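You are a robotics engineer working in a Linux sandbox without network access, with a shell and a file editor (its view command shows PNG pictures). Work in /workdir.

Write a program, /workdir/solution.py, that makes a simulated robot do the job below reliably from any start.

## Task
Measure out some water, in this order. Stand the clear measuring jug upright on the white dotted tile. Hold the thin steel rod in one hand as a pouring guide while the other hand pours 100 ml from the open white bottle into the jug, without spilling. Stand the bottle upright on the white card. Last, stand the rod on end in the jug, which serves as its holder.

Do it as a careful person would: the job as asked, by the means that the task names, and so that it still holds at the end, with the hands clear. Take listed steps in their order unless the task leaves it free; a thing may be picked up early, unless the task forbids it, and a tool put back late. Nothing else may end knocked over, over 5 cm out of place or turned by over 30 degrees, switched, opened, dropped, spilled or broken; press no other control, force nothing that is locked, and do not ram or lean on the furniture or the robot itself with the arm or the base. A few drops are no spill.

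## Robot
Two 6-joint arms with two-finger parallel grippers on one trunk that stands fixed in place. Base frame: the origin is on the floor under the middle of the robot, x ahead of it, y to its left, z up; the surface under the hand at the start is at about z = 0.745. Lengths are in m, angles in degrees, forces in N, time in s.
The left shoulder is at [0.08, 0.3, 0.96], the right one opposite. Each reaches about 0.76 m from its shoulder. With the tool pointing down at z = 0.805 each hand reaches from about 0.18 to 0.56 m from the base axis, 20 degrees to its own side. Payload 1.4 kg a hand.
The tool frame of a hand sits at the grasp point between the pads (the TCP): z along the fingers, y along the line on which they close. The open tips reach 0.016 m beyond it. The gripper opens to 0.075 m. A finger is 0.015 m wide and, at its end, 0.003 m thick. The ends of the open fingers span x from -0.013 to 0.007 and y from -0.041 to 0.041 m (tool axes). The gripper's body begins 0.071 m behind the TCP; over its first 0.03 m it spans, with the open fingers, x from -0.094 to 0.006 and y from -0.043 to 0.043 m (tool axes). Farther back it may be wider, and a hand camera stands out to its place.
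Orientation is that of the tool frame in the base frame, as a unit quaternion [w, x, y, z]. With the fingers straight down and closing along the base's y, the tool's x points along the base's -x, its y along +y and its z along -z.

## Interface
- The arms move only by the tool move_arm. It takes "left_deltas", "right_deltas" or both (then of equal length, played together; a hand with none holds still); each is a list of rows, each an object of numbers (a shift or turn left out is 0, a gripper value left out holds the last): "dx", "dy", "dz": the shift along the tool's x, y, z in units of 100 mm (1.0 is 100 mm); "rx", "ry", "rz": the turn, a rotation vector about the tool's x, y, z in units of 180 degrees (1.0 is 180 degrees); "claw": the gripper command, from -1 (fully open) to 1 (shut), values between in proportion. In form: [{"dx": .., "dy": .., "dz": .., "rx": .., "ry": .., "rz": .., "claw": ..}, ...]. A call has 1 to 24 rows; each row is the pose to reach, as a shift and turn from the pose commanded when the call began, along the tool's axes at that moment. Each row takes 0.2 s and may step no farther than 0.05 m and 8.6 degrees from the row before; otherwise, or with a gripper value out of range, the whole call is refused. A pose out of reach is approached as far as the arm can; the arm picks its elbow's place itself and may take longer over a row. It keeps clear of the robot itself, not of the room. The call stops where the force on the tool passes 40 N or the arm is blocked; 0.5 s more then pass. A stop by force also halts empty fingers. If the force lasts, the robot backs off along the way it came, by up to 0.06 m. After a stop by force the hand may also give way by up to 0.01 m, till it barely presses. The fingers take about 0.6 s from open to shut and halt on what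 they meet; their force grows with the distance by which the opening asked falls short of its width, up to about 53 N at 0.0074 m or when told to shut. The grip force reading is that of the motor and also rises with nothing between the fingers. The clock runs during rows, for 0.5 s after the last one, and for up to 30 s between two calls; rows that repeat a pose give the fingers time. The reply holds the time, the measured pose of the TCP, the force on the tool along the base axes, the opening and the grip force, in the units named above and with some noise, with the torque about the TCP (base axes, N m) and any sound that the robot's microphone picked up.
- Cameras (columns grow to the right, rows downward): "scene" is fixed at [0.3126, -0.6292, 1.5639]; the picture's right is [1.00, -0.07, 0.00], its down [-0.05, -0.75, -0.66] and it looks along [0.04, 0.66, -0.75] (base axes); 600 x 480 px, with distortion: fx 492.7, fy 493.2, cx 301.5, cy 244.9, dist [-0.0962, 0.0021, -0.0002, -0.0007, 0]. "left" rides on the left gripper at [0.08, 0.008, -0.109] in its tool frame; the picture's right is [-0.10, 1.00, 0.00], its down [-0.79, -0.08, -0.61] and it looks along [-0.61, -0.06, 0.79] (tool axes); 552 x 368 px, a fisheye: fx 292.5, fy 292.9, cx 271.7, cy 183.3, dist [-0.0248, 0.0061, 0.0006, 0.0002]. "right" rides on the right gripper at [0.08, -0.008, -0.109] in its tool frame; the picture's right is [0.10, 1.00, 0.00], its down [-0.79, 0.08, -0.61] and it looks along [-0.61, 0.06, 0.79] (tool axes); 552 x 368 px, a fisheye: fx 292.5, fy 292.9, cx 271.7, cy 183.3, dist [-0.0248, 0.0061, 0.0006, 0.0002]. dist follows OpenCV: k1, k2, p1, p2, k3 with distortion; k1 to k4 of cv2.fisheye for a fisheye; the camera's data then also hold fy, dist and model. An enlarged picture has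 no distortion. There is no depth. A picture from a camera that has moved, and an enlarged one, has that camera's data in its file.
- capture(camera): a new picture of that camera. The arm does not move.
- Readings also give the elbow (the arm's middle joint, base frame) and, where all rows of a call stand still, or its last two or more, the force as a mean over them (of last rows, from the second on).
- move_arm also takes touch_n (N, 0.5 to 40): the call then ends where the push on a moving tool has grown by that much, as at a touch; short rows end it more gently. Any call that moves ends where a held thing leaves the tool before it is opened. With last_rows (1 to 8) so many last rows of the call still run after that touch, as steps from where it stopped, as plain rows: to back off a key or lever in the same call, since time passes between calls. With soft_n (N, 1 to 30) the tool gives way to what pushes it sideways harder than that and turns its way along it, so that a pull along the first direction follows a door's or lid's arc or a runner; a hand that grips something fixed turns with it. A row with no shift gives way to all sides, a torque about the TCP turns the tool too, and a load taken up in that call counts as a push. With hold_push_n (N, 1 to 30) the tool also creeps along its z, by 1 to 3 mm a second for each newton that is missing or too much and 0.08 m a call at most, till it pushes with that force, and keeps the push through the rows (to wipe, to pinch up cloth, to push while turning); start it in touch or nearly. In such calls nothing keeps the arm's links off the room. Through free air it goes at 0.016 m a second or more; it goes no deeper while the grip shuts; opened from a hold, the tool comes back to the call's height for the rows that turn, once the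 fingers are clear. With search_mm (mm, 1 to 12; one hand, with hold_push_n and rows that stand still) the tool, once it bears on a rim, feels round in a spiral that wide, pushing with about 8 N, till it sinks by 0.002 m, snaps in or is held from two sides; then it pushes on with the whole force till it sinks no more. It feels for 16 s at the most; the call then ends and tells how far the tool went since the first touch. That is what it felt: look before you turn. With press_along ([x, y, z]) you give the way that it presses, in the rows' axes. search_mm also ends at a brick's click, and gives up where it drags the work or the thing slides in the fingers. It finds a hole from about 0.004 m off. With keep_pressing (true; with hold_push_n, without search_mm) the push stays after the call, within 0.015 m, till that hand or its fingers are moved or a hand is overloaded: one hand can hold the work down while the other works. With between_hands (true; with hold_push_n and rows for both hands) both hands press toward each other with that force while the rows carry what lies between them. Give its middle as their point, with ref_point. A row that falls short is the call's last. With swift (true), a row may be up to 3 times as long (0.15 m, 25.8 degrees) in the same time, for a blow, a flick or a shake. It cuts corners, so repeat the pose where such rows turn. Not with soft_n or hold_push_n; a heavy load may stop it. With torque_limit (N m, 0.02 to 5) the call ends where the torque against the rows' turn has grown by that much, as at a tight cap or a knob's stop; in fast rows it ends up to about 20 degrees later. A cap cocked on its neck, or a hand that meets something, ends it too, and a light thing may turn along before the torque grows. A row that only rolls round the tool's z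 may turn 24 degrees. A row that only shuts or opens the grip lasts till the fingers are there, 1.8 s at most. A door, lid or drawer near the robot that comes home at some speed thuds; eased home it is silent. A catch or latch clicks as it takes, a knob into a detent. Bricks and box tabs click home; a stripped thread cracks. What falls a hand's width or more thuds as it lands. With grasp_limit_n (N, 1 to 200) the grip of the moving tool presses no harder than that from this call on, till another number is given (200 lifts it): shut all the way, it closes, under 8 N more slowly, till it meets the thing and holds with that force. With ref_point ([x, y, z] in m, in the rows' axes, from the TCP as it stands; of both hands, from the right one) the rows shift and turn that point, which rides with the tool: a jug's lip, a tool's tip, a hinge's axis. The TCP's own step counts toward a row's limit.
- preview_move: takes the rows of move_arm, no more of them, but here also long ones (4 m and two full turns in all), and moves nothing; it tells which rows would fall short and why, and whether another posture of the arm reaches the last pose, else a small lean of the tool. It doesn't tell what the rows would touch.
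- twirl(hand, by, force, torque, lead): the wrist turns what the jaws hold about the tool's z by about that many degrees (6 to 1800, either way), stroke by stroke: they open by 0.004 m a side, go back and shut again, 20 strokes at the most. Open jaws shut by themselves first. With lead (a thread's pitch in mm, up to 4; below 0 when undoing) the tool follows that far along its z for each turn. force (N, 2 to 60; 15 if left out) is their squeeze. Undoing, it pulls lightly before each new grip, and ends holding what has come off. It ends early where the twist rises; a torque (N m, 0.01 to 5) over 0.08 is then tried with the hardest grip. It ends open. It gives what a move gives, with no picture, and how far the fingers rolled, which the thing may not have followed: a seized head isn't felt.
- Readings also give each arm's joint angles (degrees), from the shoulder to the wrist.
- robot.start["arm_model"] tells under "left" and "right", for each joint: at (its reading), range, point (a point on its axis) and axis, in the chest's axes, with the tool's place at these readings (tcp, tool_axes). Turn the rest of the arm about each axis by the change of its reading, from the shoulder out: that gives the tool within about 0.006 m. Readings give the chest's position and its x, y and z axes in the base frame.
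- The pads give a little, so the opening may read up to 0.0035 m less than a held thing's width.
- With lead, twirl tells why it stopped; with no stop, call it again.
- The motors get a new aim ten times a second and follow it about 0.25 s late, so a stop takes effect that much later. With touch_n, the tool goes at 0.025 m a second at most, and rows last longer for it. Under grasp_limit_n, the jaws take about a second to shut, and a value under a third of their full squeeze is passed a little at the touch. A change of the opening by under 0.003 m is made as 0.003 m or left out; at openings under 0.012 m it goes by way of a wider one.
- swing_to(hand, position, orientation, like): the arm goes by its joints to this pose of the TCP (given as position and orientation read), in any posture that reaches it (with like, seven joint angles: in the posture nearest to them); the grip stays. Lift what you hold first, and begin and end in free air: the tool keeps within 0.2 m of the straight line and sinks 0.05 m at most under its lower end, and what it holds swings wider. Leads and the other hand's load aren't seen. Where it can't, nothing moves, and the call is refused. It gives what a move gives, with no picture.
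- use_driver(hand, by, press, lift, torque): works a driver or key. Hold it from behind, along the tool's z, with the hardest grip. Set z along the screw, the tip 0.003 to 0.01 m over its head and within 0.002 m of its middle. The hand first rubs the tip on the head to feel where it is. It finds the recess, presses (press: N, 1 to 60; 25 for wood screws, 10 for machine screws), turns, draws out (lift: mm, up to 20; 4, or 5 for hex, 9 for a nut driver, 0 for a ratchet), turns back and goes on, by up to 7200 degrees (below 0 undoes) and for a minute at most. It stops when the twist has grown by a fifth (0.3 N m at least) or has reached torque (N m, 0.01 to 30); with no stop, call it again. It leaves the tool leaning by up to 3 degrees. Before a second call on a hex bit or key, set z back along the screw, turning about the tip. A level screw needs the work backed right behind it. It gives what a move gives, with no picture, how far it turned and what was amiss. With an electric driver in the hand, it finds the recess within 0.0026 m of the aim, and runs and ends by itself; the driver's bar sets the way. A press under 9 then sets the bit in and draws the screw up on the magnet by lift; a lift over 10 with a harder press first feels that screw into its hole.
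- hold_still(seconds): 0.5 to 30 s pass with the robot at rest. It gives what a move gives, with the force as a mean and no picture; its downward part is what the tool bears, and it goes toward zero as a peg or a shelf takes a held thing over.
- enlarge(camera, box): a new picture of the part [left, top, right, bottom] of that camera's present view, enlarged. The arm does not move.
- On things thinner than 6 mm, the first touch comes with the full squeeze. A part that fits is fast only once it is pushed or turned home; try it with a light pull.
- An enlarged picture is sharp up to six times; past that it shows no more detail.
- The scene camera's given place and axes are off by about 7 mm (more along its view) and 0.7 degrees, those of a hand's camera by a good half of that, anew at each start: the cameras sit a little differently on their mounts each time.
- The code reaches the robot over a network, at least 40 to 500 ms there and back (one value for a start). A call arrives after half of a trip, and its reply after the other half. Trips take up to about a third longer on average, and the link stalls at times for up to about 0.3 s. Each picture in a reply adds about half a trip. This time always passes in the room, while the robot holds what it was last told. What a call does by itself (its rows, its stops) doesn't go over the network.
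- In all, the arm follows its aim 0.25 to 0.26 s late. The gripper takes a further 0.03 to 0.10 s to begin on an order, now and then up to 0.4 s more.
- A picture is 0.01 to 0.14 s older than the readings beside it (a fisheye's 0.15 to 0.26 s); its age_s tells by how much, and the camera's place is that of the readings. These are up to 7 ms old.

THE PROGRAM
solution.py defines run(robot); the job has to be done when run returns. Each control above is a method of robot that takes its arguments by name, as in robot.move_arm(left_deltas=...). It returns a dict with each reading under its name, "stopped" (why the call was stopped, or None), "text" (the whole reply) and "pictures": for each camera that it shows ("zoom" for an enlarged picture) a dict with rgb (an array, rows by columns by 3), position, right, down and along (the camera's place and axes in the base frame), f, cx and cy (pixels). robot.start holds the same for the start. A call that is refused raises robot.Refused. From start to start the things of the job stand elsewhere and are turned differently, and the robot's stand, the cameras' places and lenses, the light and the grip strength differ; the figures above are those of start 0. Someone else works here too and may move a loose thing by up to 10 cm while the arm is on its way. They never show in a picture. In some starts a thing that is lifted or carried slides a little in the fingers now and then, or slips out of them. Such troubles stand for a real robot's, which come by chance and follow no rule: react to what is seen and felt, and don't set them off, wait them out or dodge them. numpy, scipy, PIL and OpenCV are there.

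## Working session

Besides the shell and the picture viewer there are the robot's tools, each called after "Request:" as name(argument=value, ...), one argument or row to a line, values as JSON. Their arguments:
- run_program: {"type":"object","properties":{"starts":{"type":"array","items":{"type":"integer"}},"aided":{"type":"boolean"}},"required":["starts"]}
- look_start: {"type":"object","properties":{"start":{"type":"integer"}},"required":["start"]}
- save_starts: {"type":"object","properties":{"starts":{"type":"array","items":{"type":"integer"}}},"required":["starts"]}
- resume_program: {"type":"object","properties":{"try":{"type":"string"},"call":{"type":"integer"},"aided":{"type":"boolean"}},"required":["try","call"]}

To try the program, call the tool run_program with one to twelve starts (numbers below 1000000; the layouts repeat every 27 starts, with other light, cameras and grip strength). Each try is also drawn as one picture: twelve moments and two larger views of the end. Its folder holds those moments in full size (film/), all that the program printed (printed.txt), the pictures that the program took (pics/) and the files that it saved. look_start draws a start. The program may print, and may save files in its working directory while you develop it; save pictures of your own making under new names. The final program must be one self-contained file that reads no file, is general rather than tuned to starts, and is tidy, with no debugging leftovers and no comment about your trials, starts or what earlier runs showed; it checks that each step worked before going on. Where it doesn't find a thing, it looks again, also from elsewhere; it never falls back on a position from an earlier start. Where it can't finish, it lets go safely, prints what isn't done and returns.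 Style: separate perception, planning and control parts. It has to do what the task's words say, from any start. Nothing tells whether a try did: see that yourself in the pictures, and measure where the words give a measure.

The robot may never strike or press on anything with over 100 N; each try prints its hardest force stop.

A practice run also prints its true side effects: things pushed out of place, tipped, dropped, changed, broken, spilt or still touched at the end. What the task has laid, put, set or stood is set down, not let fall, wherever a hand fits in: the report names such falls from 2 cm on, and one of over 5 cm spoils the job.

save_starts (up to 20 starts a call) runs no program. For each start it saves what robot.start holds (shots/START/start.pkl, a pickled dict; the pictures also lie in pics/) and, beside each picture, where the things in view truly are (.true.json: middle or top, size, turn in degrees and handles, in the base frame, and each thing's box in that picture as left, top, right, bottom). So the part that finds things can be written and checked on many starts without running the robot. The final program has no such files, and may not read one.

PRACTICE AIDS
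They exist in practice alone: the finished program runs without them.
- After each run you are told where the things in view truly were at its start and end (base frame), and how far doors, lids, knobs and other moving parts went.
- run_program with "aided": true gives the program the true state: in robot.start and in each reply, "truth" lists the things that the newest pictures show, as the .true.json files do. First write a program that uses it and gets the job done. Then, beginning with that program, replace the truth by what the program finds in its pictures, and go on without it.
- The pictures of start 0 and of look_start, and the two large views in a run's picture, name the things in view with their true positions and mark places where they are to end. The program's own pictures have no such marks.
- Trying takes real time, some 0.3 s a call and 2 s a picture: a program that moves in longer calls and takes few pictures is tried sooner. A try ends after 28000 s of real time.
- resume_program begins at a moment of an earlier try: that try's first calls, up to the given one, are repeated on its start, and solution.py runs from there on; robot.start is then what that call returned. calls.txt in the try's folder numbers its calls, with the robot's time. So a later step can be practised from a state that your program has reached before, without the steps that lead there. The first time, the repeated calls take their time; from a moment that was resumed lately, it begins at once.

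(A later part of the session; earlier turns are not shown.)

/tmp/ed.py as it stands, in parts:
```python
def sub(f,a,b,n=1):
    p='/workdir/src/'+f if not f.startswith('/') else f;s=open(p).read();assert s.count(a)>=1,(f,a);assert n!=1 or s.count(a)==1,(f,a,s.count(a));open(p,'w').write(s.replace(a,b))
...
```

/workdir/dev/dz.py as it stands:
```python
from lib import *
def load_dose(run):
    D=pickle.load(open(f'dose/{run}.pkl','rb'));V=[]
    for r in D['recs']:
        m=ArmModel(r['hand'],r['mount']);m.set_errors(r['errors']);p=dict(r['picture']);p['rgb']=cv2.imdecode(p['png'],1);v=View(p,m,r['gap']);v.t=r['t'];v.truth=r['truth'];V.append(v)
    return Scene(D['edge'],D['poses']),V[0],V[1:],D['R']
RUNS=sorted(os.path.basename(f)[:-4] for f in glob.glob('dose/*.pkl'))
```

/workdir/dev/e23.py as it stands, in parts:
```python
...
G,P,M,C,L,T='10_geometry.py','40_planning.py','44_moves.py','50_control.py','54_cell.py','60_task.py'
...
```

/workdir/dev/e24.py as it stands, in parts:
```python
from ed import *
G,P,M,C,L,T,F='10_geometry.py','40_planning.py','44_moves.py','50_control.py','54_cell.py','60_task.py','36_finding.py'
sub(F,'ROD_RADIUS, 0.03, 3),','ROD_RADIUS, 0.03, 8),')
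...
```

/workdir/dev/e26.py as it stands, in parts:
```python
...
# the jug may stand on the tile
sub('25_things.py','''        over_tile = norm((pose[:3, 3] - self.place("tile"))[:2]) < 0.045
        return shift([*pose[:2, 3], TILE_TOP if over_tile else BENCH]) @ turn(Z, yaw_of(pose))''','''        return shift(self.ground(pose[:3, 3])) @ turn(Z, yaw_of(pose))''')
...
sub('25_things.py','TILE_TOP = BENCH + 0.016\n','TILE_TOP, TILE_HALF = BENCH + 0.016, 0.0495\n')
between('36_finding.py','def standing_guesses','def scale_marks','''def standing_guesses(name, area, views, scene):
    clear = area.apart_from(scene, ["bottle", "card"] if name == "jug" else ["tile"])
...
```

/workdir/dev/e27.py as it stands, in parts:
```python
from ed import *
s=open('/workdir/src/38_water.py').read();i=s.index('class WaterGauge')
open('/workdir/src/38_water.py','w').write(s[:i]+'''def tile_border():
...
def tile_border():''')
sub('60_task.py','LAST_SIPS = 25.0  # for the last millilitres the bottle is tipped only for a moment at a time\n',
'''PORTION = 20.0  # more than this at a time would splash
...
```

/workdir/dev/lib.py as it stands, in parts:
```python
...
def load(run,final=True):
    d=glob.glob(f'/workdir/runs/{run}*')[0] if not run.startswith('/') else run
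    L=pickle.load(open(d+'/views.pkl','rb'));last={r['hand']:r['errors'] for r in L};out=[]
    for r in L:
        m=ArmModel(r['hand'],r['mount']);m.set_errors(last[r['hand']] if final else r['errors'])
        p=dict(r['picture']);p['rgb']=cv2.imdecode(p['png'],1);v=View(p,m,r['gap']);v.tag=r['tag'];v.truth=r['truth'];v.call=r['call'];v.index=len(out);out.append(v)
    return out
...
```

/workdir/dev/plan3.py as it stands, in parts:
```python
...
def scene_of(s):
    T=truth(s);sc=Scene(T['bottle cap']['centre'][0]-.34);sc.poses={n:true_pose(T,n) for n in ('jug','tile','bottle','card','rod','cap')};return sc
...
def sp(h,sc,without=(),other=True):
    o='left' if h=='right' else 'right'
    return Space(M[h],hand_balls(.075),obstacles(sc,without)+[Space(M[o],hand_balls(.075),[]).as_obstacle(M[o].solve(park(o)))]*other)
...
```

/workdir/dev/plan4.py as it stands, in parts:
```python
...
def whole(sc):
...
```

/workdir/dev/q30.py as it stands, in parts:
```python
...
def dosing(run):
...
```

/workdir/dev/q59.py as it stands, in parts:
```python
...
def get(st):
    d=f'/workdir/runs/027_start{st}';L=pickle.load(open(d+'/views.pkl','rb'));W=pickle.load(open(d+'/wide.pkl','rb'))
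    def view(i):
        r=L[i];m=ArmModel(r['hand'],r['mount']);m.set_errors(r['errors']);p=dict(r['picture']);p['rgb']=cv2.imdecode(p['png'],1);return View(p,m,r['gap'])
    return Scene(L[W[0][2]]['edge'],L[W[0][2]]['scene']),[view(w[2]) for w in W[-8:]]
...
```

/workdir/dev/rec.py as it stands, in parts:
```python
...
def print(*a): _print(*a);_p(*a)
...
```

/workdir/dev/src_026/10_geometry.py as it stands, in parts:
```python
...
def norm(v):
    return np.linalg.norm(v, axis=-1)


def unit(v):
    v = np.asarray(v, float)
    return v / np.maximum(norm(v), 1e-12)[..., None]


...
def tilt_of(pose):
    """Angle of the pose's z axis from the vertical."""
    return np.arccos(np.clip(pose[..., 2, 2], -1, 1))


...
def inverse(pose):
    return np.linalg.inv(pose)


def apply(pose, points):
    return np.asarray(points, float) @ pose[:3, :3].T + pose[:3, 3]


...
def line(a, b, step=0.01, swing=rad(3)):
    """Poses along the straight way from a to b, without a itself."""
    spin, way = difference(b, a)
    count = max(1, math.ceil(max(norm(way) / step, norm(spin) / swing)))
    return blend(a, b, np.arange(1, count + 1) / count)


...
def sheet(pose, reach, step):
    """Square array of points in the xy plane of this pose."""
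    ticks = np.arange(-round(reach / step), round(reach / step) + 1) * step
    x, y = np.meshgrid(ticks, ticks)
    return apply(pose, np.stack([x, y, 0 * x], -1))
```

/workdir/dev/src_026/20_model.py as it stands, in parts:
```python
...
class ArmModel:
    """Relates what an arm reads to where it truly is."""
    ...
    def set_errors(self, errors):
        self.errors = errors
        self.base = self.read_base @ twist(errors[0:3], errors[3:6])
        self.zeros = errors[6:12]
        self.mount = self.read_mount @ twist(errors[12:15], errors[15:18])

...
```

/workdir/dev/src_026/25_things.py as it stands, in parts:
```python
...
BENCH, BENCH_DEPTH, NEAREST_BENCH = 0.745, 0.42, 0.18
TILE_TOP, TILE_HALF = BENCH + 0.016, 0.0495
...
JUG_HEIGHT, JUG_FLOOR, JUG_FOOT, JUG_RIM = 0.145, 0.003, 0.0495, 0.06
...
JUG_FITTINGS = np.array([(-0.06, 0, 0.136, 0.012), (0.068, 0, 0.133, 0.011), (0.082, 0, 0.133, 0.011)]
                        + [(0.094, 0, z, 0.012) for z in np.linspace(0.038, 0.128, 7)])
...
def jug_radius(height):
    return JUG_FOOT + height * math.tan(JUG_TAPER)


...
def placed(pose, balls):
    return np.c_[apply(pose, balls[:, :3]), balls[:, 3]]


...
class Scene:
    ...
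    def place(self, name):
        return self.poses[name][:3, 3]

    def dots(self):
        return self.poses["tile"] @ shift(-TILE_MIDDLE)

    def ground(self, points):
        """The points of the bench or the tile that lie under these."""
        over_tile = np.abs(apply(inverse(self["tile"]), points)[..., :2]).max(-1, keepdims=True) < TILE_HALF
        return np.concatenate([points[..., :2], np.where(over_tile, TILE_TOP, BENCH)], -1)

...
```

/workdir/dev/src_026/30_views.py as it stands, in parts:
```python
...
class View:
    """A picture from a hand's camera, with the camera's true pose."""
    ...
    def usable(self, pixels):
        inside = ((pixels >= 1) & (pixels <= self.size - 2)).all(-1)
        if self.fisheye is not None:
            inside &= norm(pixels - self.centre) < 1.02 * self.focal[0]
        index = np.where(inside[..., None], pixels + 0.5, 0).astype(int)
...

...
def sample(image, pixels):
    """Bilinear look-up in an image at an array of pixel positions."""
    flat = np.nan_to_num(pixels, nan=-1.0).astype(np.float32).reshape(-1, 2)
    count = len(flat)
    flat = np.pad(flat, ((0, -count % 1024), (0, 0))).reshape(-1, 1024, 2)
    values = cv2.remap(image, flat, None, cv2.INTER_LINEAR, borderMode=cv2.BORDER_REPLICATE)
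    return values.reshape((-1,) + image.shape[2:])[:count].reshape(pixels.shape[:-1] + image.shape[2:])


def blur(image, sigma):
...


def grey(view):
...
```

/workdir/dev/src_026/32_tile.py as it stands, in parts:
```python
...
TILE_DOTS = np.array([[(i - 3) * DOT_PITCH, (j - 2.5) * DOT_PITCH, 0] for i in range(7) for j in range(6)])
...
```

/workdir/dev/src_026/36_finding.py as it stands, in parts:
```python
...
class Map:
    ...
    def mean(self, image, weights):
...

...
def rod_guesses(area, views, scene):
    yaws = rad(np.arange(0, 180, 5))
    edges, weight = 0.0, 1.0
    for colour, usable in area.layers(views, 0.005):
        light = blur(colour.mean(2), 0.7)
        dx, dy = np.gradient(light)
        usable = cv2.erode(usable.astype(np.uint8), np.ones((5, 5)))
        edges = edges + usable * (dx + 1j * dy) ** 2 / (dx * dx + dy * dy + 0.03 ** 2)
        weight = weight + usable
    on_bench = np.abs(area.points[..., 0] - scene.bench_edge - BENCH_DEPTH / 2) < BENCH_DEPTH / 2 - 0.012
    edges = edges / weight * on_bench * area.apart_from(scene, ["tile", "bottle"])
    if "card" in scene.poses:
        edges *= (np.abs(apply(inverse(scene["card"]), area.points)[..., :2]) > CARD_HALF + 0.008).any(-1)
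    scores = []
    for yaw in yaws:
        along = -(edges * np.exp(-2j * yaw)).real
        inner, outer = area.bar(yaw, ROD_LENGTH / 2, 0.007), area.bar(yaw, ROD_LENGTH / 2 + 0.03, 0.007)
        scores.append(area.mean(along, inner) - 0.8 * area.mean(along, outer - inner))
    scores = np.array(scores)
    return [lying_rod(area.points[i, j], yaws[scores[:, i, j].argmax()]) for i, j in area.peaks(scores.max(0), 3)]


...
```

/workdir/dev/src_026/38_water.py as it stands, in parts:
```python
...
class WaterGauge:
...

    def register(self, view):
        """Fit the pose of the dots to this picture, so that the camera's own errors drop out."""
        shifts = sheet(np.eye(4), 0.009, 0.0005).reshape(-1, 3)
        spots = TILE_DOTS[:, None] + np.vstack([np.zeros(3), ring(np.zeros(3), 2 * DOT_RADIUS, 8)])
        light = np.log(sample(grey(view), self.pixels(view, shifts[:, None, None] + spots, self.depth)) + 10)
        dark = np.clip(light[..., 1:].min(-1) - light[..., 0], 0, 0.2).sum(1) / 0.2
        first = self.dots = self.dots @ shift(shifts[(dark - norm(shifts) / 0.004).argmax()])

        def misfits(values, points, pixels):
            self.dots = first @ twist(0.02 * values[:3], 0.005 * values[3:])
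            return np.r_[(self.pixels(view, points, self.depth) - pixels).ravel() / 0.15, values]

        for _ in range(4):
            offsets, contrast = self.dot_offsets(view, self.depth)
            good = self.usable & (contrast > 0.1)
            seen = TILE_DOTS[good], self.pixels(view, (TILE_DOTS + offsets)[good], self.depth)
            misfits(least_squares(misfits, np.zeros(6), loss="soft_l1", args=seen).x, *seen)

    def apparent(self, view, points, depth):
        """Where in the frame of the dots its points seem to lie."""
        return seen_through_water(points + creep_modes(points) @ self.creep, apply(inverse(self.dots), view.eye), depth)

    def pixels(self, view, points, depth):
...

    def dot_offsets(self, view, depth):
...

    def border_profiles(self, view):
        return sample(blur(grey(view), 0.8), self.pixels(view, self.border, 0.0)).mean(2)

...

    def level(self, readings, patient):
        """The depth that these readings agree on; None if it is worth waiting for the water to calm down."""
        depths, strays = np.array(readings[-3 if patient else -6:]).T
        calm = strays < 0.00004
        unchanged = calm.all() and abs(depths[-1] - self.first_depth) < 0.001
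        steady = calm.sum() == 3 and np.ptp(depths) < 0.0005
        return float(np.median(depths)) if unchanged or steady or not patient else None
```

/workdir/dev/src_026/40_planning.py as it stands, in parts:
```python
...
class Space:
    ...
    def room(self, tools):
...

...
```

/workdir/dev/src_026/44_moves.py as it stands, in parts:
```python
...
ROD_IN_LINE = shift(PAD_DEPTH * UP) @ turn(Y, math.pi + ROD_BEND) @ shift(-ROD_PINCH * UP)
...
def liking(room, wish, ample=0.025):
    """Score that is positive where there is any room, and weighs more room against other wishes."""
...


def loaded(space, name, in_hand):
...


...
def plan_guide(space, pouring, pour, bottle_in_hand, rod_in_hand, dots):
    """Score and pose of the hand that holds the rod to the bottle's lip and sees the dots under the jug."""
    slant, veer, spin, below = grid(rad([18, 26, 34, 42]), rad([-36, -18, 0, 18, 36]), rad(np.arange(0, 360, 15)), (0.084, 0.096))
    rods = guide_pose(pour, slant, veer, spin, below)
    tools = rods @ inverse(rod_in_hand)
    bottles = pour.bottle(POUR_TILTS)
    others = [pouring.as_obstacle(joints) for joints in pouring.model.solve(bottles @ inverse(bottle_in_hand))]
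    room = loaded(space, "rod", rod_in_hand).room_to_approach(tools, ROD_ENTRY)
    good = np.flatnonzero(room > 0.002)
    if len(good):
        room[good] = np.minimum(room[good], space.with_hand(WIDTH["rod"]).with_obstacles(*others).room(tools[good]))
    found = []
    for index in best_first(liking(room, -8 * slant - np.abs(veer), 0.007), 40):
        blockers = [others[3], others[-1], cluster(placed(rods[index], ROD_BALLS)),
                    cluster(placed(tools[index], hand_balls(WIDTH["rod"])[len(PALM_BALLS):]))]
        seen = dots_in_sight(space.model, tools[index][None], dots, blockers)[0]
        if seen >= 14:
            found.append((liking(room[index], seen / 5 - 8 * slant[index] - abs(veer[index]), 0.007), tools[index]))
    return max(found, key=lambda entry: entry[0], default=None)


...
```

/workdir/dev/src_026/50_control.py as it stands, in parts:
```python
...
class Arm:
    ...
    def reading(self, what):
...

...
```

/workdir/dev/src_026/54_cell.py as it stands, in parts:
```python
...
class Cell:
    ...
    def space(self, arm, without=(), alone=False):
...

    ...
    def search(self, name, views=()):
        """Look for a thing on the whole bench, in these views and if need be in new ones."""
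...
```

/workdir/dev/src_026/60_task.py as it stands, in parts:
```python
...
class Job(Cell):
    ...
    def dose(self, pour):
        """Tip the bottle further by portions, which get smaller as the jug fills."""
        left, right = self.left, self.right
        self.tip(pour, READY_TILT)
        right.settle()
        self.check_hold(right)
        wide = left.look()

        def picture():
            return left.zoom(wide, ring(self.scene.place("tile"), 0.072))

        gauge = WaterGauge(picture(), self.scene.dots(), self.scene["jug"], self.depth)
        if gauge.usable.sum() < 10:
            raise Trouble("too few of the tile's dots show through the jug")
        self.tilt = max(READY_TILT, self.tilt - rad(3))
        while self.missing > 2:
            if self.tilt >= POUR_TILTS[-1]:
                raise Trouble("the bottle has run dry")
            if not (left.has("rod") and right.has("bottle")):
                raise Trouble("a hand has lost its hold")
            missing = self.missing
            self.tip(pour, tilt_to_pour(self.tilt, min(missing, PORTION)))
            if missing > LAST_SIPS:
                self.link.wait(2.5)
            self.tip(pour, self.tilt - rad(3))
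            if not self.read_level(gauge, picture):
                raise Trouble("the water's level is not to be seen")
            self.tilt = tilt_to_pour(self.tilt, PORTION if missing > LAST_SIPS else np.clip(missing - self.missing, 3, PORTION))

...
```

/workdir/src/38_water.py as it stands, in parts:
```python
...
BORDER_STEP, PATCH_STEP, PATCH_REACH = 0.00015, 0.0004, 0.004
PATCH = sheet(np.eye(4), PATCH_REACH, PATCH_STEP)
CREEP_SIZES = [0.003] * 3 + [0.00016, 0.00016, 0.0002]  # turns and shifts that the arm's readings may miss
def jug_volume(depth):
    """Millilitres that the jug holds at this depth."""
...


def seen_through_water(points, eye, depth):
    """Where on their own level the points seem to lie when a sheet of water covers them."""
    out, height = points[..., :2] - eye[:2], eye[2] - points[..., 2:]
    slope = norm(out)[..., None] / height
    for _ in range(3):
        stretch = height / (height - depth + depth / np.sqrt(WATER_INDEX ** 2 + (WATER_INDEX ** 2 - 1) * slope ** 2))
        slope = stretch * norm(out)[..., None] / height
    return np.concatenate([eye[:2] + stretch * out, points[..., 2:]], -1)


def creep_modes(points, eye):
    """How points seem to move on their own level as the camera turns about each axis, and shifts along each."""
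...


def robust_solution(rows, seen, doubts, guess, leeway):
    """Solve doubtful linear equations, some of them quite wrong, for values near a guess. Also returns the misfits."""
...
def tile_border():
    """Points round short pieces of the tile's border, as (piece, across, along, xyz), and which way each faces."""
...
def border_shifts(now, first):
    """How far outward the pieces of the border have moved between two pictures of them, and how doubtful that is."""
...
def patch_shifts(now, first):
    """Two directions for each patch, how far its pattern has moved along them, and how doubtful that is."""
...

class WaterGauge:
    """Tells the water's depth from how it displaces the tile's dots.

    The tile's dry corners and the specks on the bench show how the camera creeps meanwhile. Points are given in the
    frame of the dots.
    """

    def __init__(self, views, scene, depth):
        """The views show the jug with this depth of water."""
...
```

```bash
cd /workdir/dev; python - <<'E'
from ed import *
old=open('water_027.py').read()
p='/workdir/src/38_water.py';s=open(p).read()
s=s[:s.index('class WaterGauge:')]
s+='''def off_axis(points, eye, jug, heights):
    """How far from the jug's axis the lines of sight to the points pass at these heights, along the last axis."""
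    rays = ((eye - points) / (eye - points)[..., 2:])[..., None, :]
    passing = points[..., None, :] + rays * (np.asarray(heights) - points[..., 2:])[..., None]
    return norm((passing - jug[:3, 3])[..., :2])


def open_patches(scene, eye):
    """Points in small squares of the bench and the tile that are seen past the jug, in the frame of the dots."""
    places = sheet(scene["tile"], 0.13, 2 * PATCH_REACH).reshape(-1, 3)
    places = scene.ground(places[scene.on_bench(places)])
    heights = np.linspace(0, JUG_HEIGHT, 8)
    beside = (off_axis(places, eye, scene["jug"], TILE_TOP + heights) > jug_radius(heights) + 0.008).all(1)
    fittings = placed(scene["jug"], JUG_FITTINGS)
    beside &= (norm(np.cross(fittings[:, :3] - eye, unit(places - eye)[:, None])) > fittings[:, 3] + 0.005).all(1)
    return apply(inverse(scene.dots()), places[beside])[:, None, None] + PATCH


class WaterGauge:
    """Tells the water's depth from how it displaces the tile's dots.

    The tile's dry corners and the specks on the bench show how the camera creeps meanwhile. Points are given in the
    frame of the dots.
    """

    def __init__(self, views, scene, depth):
        """The views are taken from one place, and show the jug with this depth of water."""
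        view = views[0]
        self.dots, self.bias, self.creep = scene.dots(), np.zeros_like(TILE_DOTS), np.zeros(6)
        self.depth, self.first_depth, self.zero = depth, depth, 0.0
        eye, jug = apply(inverse(self.dots), view.eye), inverse(self.dots) @ scene["jug"]

        def in_view(points):
            return view.usable(self.pixels(view, points, 0.0))

        self.usable = (off_axis(TILE_DOTS, eye, jug, [0, 0.02]).max(-1) < 0.0425) & in_view(TILE_DOTS)
        self.register(view)
        border, outward = tile_border()
        dry = ((off_axis(border, eye, jug, [0, 0.02]).min(-1) > JUG_FOOT + 0.003) & in_view(border)).all((1, 2))
        self.border, self.outward = border[dry], outward[dry]
        patches = open_patches(scene, view.eye)
        self.patches = patches[in_view(patches).all((1, 2))]
        self.first_marks = self.dry_marks(view)
        readings = [reading[0] for reading in map(self.measure, views[1:]) if reading]
        self.zero = np.mean(readings) - depth if readings else 0.0

'''
reg=old[old.index('    def register('):old.index('    def apparent(')].rstrip()+'''
        for _ in range(3):
            offsets, contrast = self.dot_offsets(view, self.depth)
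            self.bias = self.bias + offsets
        self.usable &= (contrast > 0.1) & (norm(offsets) < 0.0001) & (norm(self.bias) < 0.001)

'''
s+=reg+old[old.index('    def apparent('):old.index('    def border_profiles(')]
s+='''    def dry_marks(self, view):
        light = blur(grey(view), 0.9)
        return [sample(light, self.pixels(view, points, 0.0)) for points in (self.border, self.patches)]

    def creep_equations(self, view, eye):
        """What the dry marks tell of the creep that is not yet accounted for: rows, shifts and doubts."""
        border, patches = zip(self.dry_marks(view), self.first_marks)
        ways, *of_patches = patch_shifts(*patches)
        rows = [self.outward[:, None] @ creep_modes(self.border.mean((1, 2)), eye),
                ways @ creep_modes(self.patches.mean((1, 2)), eye)[:, :2]]
        shifts, doubts = (np.append(*both) for both in zip(border_shifts(*border), of_patches))
        return np.vstack([part.reshape(-1, 6) for part in rows]), shifts, doubts

    def measure(self, view):
        """The depth, and how far the dots stray from it, which tells of ripples; None if they do not show."""
        depth, eye = self.depth, apply(inverse(self.dots), view.eye)
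        for _ in range(6):
            offsets, contrast = self.dot_offsets(view, depth)
            good = self.usable & (contrast > 0.1)
            if good.sum() < 8:
                return None
            sinking = self.apparent(view, TILE_DOTS, depth + 0.001) - self.apparent(view, TILE_DOTS, depth)
            dot_rows = np.dstack([sinking / 0.001, creep_modes(TILE_DOTS, eye)])[good, :2].reshape(-1, 7)
            rows, shifts, doubts = self.creep_equations(view, eye)
            values, rest = robust_solution(np.vstack([dot_rows, np.c_[0 * shifts, rows]]),
                                           np.r_[offsets[good, :2].ravel(), shifts],
                                           np.r_[np.full(len(dot_rows), 2e-5), doubts],
                                           np.r_[0, -self.creep], np.r_[1, CREEP_SIZES])
            depth, self.creep = float(np.clip(depth + values[0], -0.003, 0.05)), self.creep + values[1:]
        self.depth = depth
        return depth - self.zero, np.median(norm(rest[:len(dot_rows)].reshape(-1, 2)))

'''+old[old.index('    def level('):]
s=s.replace('"""Fit the pose of the dots to this picture, so that the camera\'s own errors drop out."""','"""Fit the pose of the dots to this picture and note where each lies, so that the camera\'s errors drop out."""').replace("sinking","rising")
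open(p,'w').write(s)
sub('25_things.py','    def ground(self, points):','''    def on_bench(self, points):
        """Whether the points lie well between the bench's front edge and its back."""
        return np.abs(points[..., 0] - self.bench_edge - BENCH_DEPTH / 2) < BENCH_DEPTH / 2 - 0.012

    def ground(self, points):''')
sub('36_finding.py','''    on_bench = np.abs(area.points[..., 0] - scene.bench_edge - BENCH_DEPTH / 2) < BENCH_DEPTH / 2 - 0.012
    edges = edges / weight * on_bench *''','''    edges = edges / weight * scene.on_bench(area.points) *''')
sub('30_views.py','-count % 1024','1024 - count % 1024')
sub('60_task.py','WaterGauge(picture(), self.scene.dots(), self.scene["jug"], self.depth)','WaterGauge([picture() for _ in range(5)], self.scene, self.depth)')
E
grep -n "on_bench\|off_axis" ../src/*.py | cut -c1-150
cat > q60.py <<'E'
from q30 import *
import time
TRUE={'026':{134:82,123:98,131:100,132:99,156:100,151:101,140:103},'027':{161:105,138:110,142:101,145:101,146:98,147:100,149:101,154:96}}
exec(open('true.py').read()) if os.path.exists('true.py') else 0
E=[]
for rn in sys.argv[1:]:
  for st,true in TRUE[rn].items():
    d=f'/workdir/runs/{rn}_start{st}';L=pickle.load(open(d+'/views.pkl','rb'))
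    sc,V,idx,ls=dosing(f'{rn}_start{st}');t=time.time()
    if rn=='027':
        def view(i):
            r=L[i];m=ArmModel(r['hand'],r['mount']);m.set_errors(r['errors']);p=dict(r['picture']);p['rgb']=cv2.imdecode(p['png'],1);return View(p,m,r['gap'])
        V=[view(idx[0]-4),view(idx[0]-3)]+V[1:]
    g=WaterGauge(V[:4],sc,0.0);Q=[g.measure(v) for v in V[4:-3:4]+V[-3:]];ml=[jug_volume(q[0]) for q in Q[-3:] if q];E.append(np.median(ml)-true)
    print(st,f'{E[-1]:+.1f}({np.std(ml):.1f},z{g.zero*7300:.1f},{len(g.patches)},{(time.time()-t)/(len(Q)+4):.2f}s)',end='  ',flush=True)
print('\nrms',np.sqrt(np.mean(np.square(E))).round(2),'mean',np.mean(E).round(2))
E
export OMP_NUM_THREADS=1 OPENBLAS_NUM_THREADS=1; python q60.py 026 027; python - <<'E'
from dz import *
sc,wide,V,R=load_dose('020_start41');g=WaterGauge(V[:3],sc,0.);print(len(g.patches));g.patches=g.patches[:0];g.first_marks=g.dry_marks(V[0]);print(g.measure(V[4]));g.border=g.border[:0];g.outward=g.outward[:0];g.first_marks=g.dry_marks(V[0]);print(g.measure(V[4]))
E
```

```text
../src/25_things.py:78:    def on_bench(self, points):
../src/30_views.py:50:            off_axis = norm(local[..., :2]) + 1e-12
../src/30_views.py:51:            angle = np.arctan2(off_axis, local[..., 2])
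../src/30_views.py:52:            scale = angle * np.polyval([*self.fisheye[::-1], 1], np.minimum(angle, 1.6) ** 2) / off_axis
../src/36_finding.py:115:    edges = edges / weight * scene.on_bench(area.points) * area.apart_from(scene, ["tile", "bottle"])
../src/38_water.py:86:def off_axis(points, eye, jug, heights):
../src/38_water.py:96:    places = scene.ground(places[scene.on_bench(places)])
../src/38_water.py:98:    beside = (off_axis(places, eye, scene["jug"], TILE_TOP + heights) > jug_radius(heights) + 0.008).all(1)
../src/38_water.py:121:        self.usable = (off_axis(TILE_DOTS, eye, jug, [0, 0.02]).max(-1) < 0.0425) & in_view(TILE_DOTS)
../src/38_water.py:124:        dry = ((off_axis(border, eye, jug, [0, 0.02]).min(-1) > JUG_FOOT + 0.003) & in_view(border)).all((1, 2))
../src/40_planning.py:144:            off_axis = (frames[:, 4, :3, 3] - frames[:, 0, :3, 3])[:, None] @ frames[:, 0, :3, :1]
../src/40_planning.py:145:            out[reached] = np.stack([off_axis.ravel() - 0.07, self.from_own_arm(frames, centres[:, -len(self.hand):])]
134 +2.7(0.7,z-0.6,48,0.24s)  123 +0.7(0.1,z-0.9,80,0.28s)  131 +1.1(0.5,z1.0,71,0.28s)  132 +1.0(0.1,z-0.4,85,0.29s)  156 +1.2(0.3,z-0.4,104,0.30s)  151 -0.2(0.8,z-1.5,59,0.25s)  140 -2.5(0.1,z-0.9,36,0.24s)  161 +2.1(0.5,z12.0,263,0.48s)  138 -12.0(2.0,z21.1,198,0.43s)  142 +4.3(0.2,z5.7,324,0.58s)  145 -0.0(0.3,z7.3,210,0.45s)  146 +4.2(0.5,z2.9,268,0.48s)  147 -2.8(0.4,z2.9,173,0.38s)  149 -2.9(0.3,z8.9,150,0.37s)  154 +5.6(0.2,z-2.7,234,0.48s)  
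rms 4.08 mean 0.17
7
(np.float64(0.0027033711683545508), np.float64(1.1386046252019578e-05))
(np.float64(-0.00024265050266538026), np.float64(8.793931140805423e-06))
```

```bash
cd /workdir/dev; sed -i 's/off_axis(/from_jug_axis(/' ../src/38_water.py; sed -i 's/view(idx\[0\]-4),view/view(idx[0]-5),view/' q60.py; export OMP_NUM_THREADS=1 OPENBLAS_NUM_THREADS=1; python q60.py 027; cat plan4.py
```

```text
161 -0.5(0.3,z-0.1,142,0.37s)  138 -8.0(1.7,z20.0,197,0.42s)  142 +1.2(0.2,z-0.2,153,0.39s)  145 -0.2(0.1,z0.0,110,0.31s)  146 +2.7(0.2,z-0.2,80,0.30s)  147 -4.0(0.8,z4.8,173,0.40s)  149 -2.3(0.2,z-0.0,100,0.31s)  154 +1.9(0.4,z0.5,99,0.30s)  
rms 3.49 mean -1.15
from plan3 import *
def arm_ob(h,tool,gap,name=None,ih=None):
    s=Space(M[h],hand_balls(gap),[]);s=loaded(s,name,ih) if name else s
    return s.as_obstacle(M[h].solve(tool))
def whole(sc):
    t=time.time();out=[]
    J={h:plan_jug_grasp(sp(h,sc,['jug']),sc['jug'],sc.place('tile')) for h in SIDES}
    if not any(J.values()): return ['JUG FAIL']
    h=max(J,key=lambda h:J[h][0]+.3*(h=='left') if J[h] else 0);g=J[h][1];Q=plan_set_down(sp(h,sc,['jug']),'jug',inverse(g),raised(sc["jug"],LIFT["jug"])@g,sc.place('tile'))
    if Q is None: return ['JUGWAY FAIL']
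    sc.poses['jug']=Q[1]@inverse(g);out+=[h[0]]
    S=sp('left',sc,['rod']);R=plan_rod_raising(S,sc['rod'])
    if R is None:
        Q=plan_rod_shift(S,sc);out+=['shift', 'FAIL' if Q is None else f'{norm(difference(Q[0],Q[1])[1]):.2f}']
    del sc.poses['rod']
    S=sp('right',sc,['bottle']);Ts=bottle_grasps(S,sc['bottle'],sc.place('card'))
    if not Ts: return out+['GRASP FAIL']
    bp=sc.poses.pop('bottle');dots=apply(sc.dots(),TILE_DOTS);dots=dots[norm(dots-sc.place('jug'))<.04]
    best=None
    for k,T in enumerate(Ts):
        P=guided_pours(sp('left',sc,[],False),sp('right',sc,[],False),sc['jug'],inverse(T)@bp,ROD_IN_LINE,dots)
        if best is None or len(P)>len(best[1]): best=(T,P,k)
        if len(P)>=3: break
    T,P,k=best;out+=[f'grasp#{k} {np.degrees(math.asin(-T[2,2])):.0f} {"up" if T[2,0]>0 else "dn"} n{len(P)}']
    if not P: return out+['POUR FAIL']
    pour,b2,G=P[0];rod=G@ROD_IN_LINE;out+=[f'bearing {np.degrees(pour.bearing):.0f} slant {np.degrees(tilt_of(rod)):.0f}']
    L=loaded(sp('left',sc,[],False),'rod',ROD_IN_LINE);out+=[f'entry {L.room(line(G,backed(G,ROD_ENTRY))).min():.3f}']
    S=loaded(sp('right',sc,[],False),'bottle',b2).with_obstacles(arm_ob('left',backed(G,ROD_ENTRY),.011,'rod',ROD_IN_LINE))
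    up=pour.bottle(0.)@inverse(b2);w=S.level_way(raised(T,CARRY),up);out+=['way',len(w) if w else 'FAIL']
    Q=plan_set_down(S,'bottle',b2,up,sc.place('card'));out+=['card',f'{Q[0]:.1f} {len(Q[2])}' if Q else 'FAIL']
    sc.poses['bottle']=shift(sc.place('card'))
    Q=plan_rod_rest(sp('left',sc),sc['jug'],ROD_IN_LINE)
    if Q is None: out+=['rest FAIL']
    else:
        a,r=np.array(Q)@ROD_IN_LINE;top=apply(r,[0,0,.143]);out+=[f'rest lean {np.degrees(tilt_of(r)):.0f}/{np.degrees(tilt_of(a)):.0f} gap {JUG_RIM-ROD_RADIUS-norm((top-sc.place("jug"))[:2]):.3f}']
    return out+[f'{time.time()-t:.1f}s']
if __name__=='__main__':
  for s in (map(int,sys.argv[1:]) if len(sys.argv)>1 else range(27)): print(s,*whole(scene_of(s)),flush=True)
```

```bash
cd /workdir/dev; export OMP_NUM_THREADS=1 OPENBLAS_NUM_THREADS=1; cat > q61.py <<'E'
from q30 import *
rows=[]
for st in sys.argv[1:]:
    d=f'/workdir/runs/027_start{st}';L=pickle.load(open(d+'/views.pkl','rb'))
    sc,V,idx,ls=dosing(f'027_start{st}')
    def view(i):
        r=L[i];m=ArmModel(r['hand'],r['mount']);m.set_errors(r['errors']);p=dict(r['picture']);p['rgb']=cv2.imdecode(p['png'],1);return View(p,m,r['gap'])
    V=[view(idx[0]-5),view(idx[0]-3)]+V[1:]
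    g=WaterGauge(V[:1],sc,0.0);print(sc.bench_edge,[round(jug_volume(g.measure(v)[0]),1) for v in V[1:18]],(g.creep*1e3).round(2))
    g=WaterGauge(V[:1],sc,0.0);v=V[3];g.measure(V[2]);g.measure(v);print((g.creep*1e3).round(2))
    ways,sh,db=patch_shifts(g.dry_marks(v)[1],g.first_marks[1]);mid=g.patches.mean((1,2))
    k=110/np.median(v.rgb);a,b=[np.clip(x.rgb[:,:,::-1]*k,0,255).astype(np.uint8).copy() for x in (V[0],v)]
    c=b.copy()
    for m,w,s,d in zip(mid,ways,sh,db):
        for j in range(2):
            if np.isfinite(d[j]):
                e=np.r_[w[j],0];p,q=g.pixels(v,np.array([m,m+e*s[j]*50]),0.)
                cv2.circle(c,tuple(p.astype(int)),int(np.clip(1.5e-4/d[j],1,10)),(0,0,255));cv2.line(c,tuple(p.astype(int)),tuple(q.astype(int)),(255,0,0),1)
    rows.append(np.hstack([a,b,c]))
cv2.imwrite('a.png',np.vstack(rows))
E
python q61.py 138 147
```

```text
0.18000000000000005 [30.2, 19.4, 10.5, 14.9, 13.3, 13.6, 13.2, 10.4, 8.9, 10.0, 11.3, 5.3, 9.5, 7.5, 11.8, 10.8, 13.0] [ 3.15  1.8  -2.05 -0.03  0.07  0.13]
[ 2.    0.89 -0.95 -0.02  0.06  0.15]Traceback (most recent call last):
  File "/workdir/dev/q61.py", line 19, in <module>
    rows.append(np.hstack([a,b,c]))
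                ~~~~~~~~~^^^^^^^^^
    return _nx.concatenate(arrs, 1, dtype=dtype, casting=casting)
           ~~~~~~~~~~~~~~~^^^^^^^^^^^^^^^^^^^^^^^^^^^^^^^^^^^^^^^
ValueError: all the input array dimensions except for the concatenation axis must match exactly, but along dimension 0, the array at index 0 has size 368 and the array at index 1 has size 552
```

View /workdir/dev/a.png

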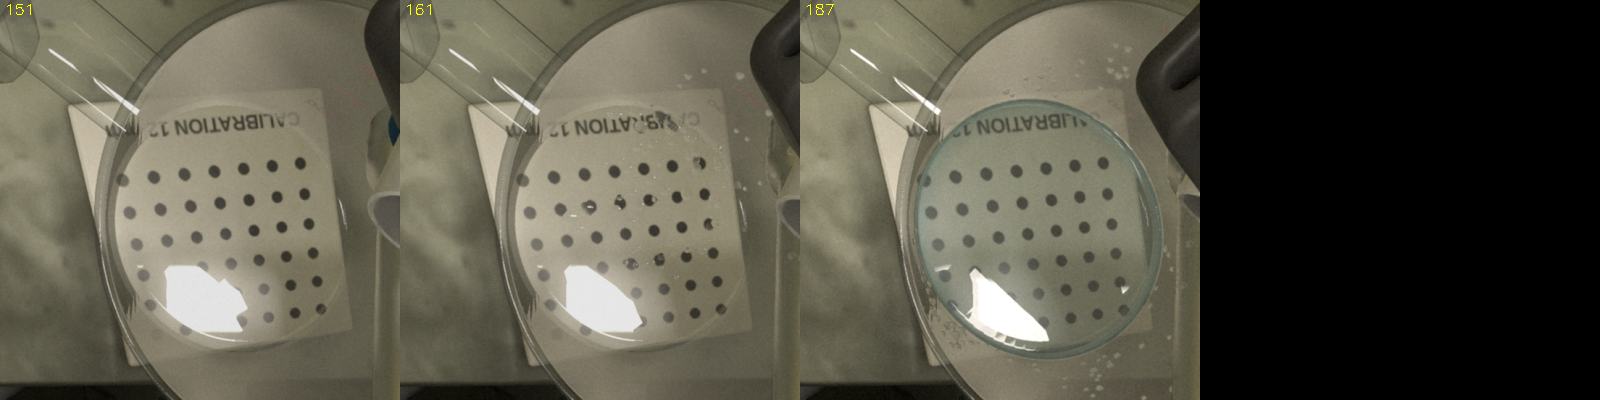

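```bash
cd /workdir/dev; export OMP_NUM_THREADS=1 OPENBLAS_NUM_THREADS=1; grep -n "def look" -A12 ../src/50_control.py; sed -i "s/V=\[view(idx\[0\]-5),view(idx\[0\]-3)\]+V\[1:\]/V=[x for x in map(view,range(idx[0]-6,idx[0]-2)) if x.fisheye is None][-2:]+V[1:]/" q60.py; python q60.py 027
```

```text
162:    def look(self):
163-        for _ in range(3):
164-            picture = self.link.call("capture", camera=self.name)["pictures"][self.name]
165-            view = View(picture, self.model, self.gap)
166-            if norm(view.read_tool[:3, 3] - self.reading("position")) < 0.001:
167-                break
168-            self.link.wait(0.5)
169-        return view
170-
171-    def zoom(self, wide, points):
172-        picture = self.link.call("enlarge", camera=self.name, box=wide.box_round(points))["pictures"]["zoom"]
173-        return View(picture, self.model, self.gap)
174-
161 -0.5(0.3,z-0.1,142,0.40s)  138 -4.9(0.9,z-1.1,28,0.27s)  142 +1.2(0.2,z-0.2,153,0.44s)  145 -0.2(0.1,z0.0,110,0.33s)  146 +2.7(0.2,z-0.2,80,0.29s)  147 -0.5(1.4,z0.7,46,0.27s)  149 -2.3(0.2,z-0.0,100,0.33s)  154 +1.9(0.4,z0.5,99,0.32s)  
rms 2.29 mean -0.33
```

```bash
cd /workdir/dev; export OMP_NUM_THREADS=1 OPENBLAS_NUM_THREADS=1; python - <<'E'
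from ed import *
sub('44_moves.py','''        if seen >= 14:
            found.append((liking(room[index], seen / 5 - 8 * slant[index] - abs(veer[index]), 0.007), tools[index]))
''','''        sight = (tools[index] @ space.model.mount)[:3, 3] - dots.mean(0)
        oblique = min(norm(sight[:2]) / sight[2], 0.33)  # water displaces the dots more when they are seen from aside
        if seen >= 14:
            merit = seen / 5 + OBW * oblique - 8 * slant[index] - abs(veer[index])
            found.append((liking(room[index], merit, 0.007), tools[index]))
''')
s=open('plan4.py').read()
s=s.replace("slant {np.degrees(tilt_of(rod)):.0f}']","slant {np.degrees(tilt_of(rod)):.0f} inc {inc:.0f} room {loaded(sp(\"left\",sc,[],False),\"rod\",ROD_IN_LINE).room(G[None])[0]:.3f}']").replace("    pour,b2,G=P[0];","    pour,b2,G=P[0];e=(G@M['left'].mount)[:3,3]-sc.place('jug');inc=np.degrees(math.atan2(norm(e[:2]),e[2]));")
open('plan4.py','w').write(s)
E
grep -n "def liking" -A5 ../src/*.py | cut -d- -f3-
cat > q62.py <<'E'
import lib,sys
lib.OBW=float(sys.argv[1])
from plan4 import *
import re
for s in range(27):
    o=' '.join(map(str,whole(scene_of(s))));print(s,re.search(r'bearing.*room \S+',o).group(0).replace('bearing ','b').replace('slant ','s').replace('inc ','i').replace('room ',''),'FAIL' if 'FAIL' in o else '',flush=True)
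E
(python q62.py 0 > o1.txt & python q62.py 14 > o2.txt; wait); paste o1.txt o2.txt
```

```text
../src/44_moves.py:27:def liking(room, wish, ample=0.025):
    """Score that is positive where there is any room, and weighs more room against other wishes."""
    return np.where(room > 0.002, 1 + np.minimum(room, ample) / ample + 0.1 * wish, 0)


def loaded(space, name, in_hand):
0 b120 s42 i21 0.021 	0 b120 s42 i21 0.021 
1 b150 s34 i20 0.016 	1 b150 s34 i20 0.016 
2 b130 s34 i18 0.012 	2 b140 s34 i18 0.012 
3 b150 s34 i15 0.013 	3 b140 s34 i19 0.013 
4 b120 s26 i16 0.021 	4 b120 s34 i19 0.020 
5 b140 s34 i18 0.012 	5 b130 s34 i20 0.012 
6 b140 s42 i21 0.007 	6 b140 s42 i21 0.007 
7 b110 s42 i23 0.007 	7 b110 s42 i23 0.007 
8 b130 s34 i20 0.022 	8 b130 s34 i20 0.022 
9 b140 s34 i18 0.012 	9 b140 s34 i20 0.022 
10 b130 s34 i18 0.012 	10 b140 s34 i20 0.022 
11 b130 s34 i18 0.012 	11 b120 s34 i18 0.012 
12 b160 s18 i17 0.016 	12 b140 s26 i20 0.016 
13 b140 s34 i20 0.014 	13 b140 s34 i20 0.014 
14 b150 s34 i20 0.012 	14 b150 s34 i20 0.012 
15 b150 s34 i18 0.012 	15 b150 s34 i18 0.012 
16 b120 s18 i16 0.026 	16 b110 s42 i19 0.007 
17 b120 s34 i18 0.013 	17 b120 s34 i18 0.013 
18 b120 s42 i23 0.007 	18 b150 s34 i18 0.012 
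19 b120 s34 i23 0.010 	19 b120 s34 i23 0.010 
20 b150 s34 i18 0.012 	20 b150 s34 i18 0.012 
21 b110 s42 i25 0.006 	21 b110 s42 i25 0.006 
22 b150 s34 i18 0.012 	22 b150 s34 i18 0.012 
23 b130 s34 i18 0.012 	23 b130 s34 i18 0.012 
24 b130 s34 i20 0.009 	24 b130 s34 i20 0.009 
25 b130 s42 i21 0.021 	25 b130 s42 i21 0.021 
26 b120 s34 i20 0.012 	26 b120 s34 i20 0.012 
```

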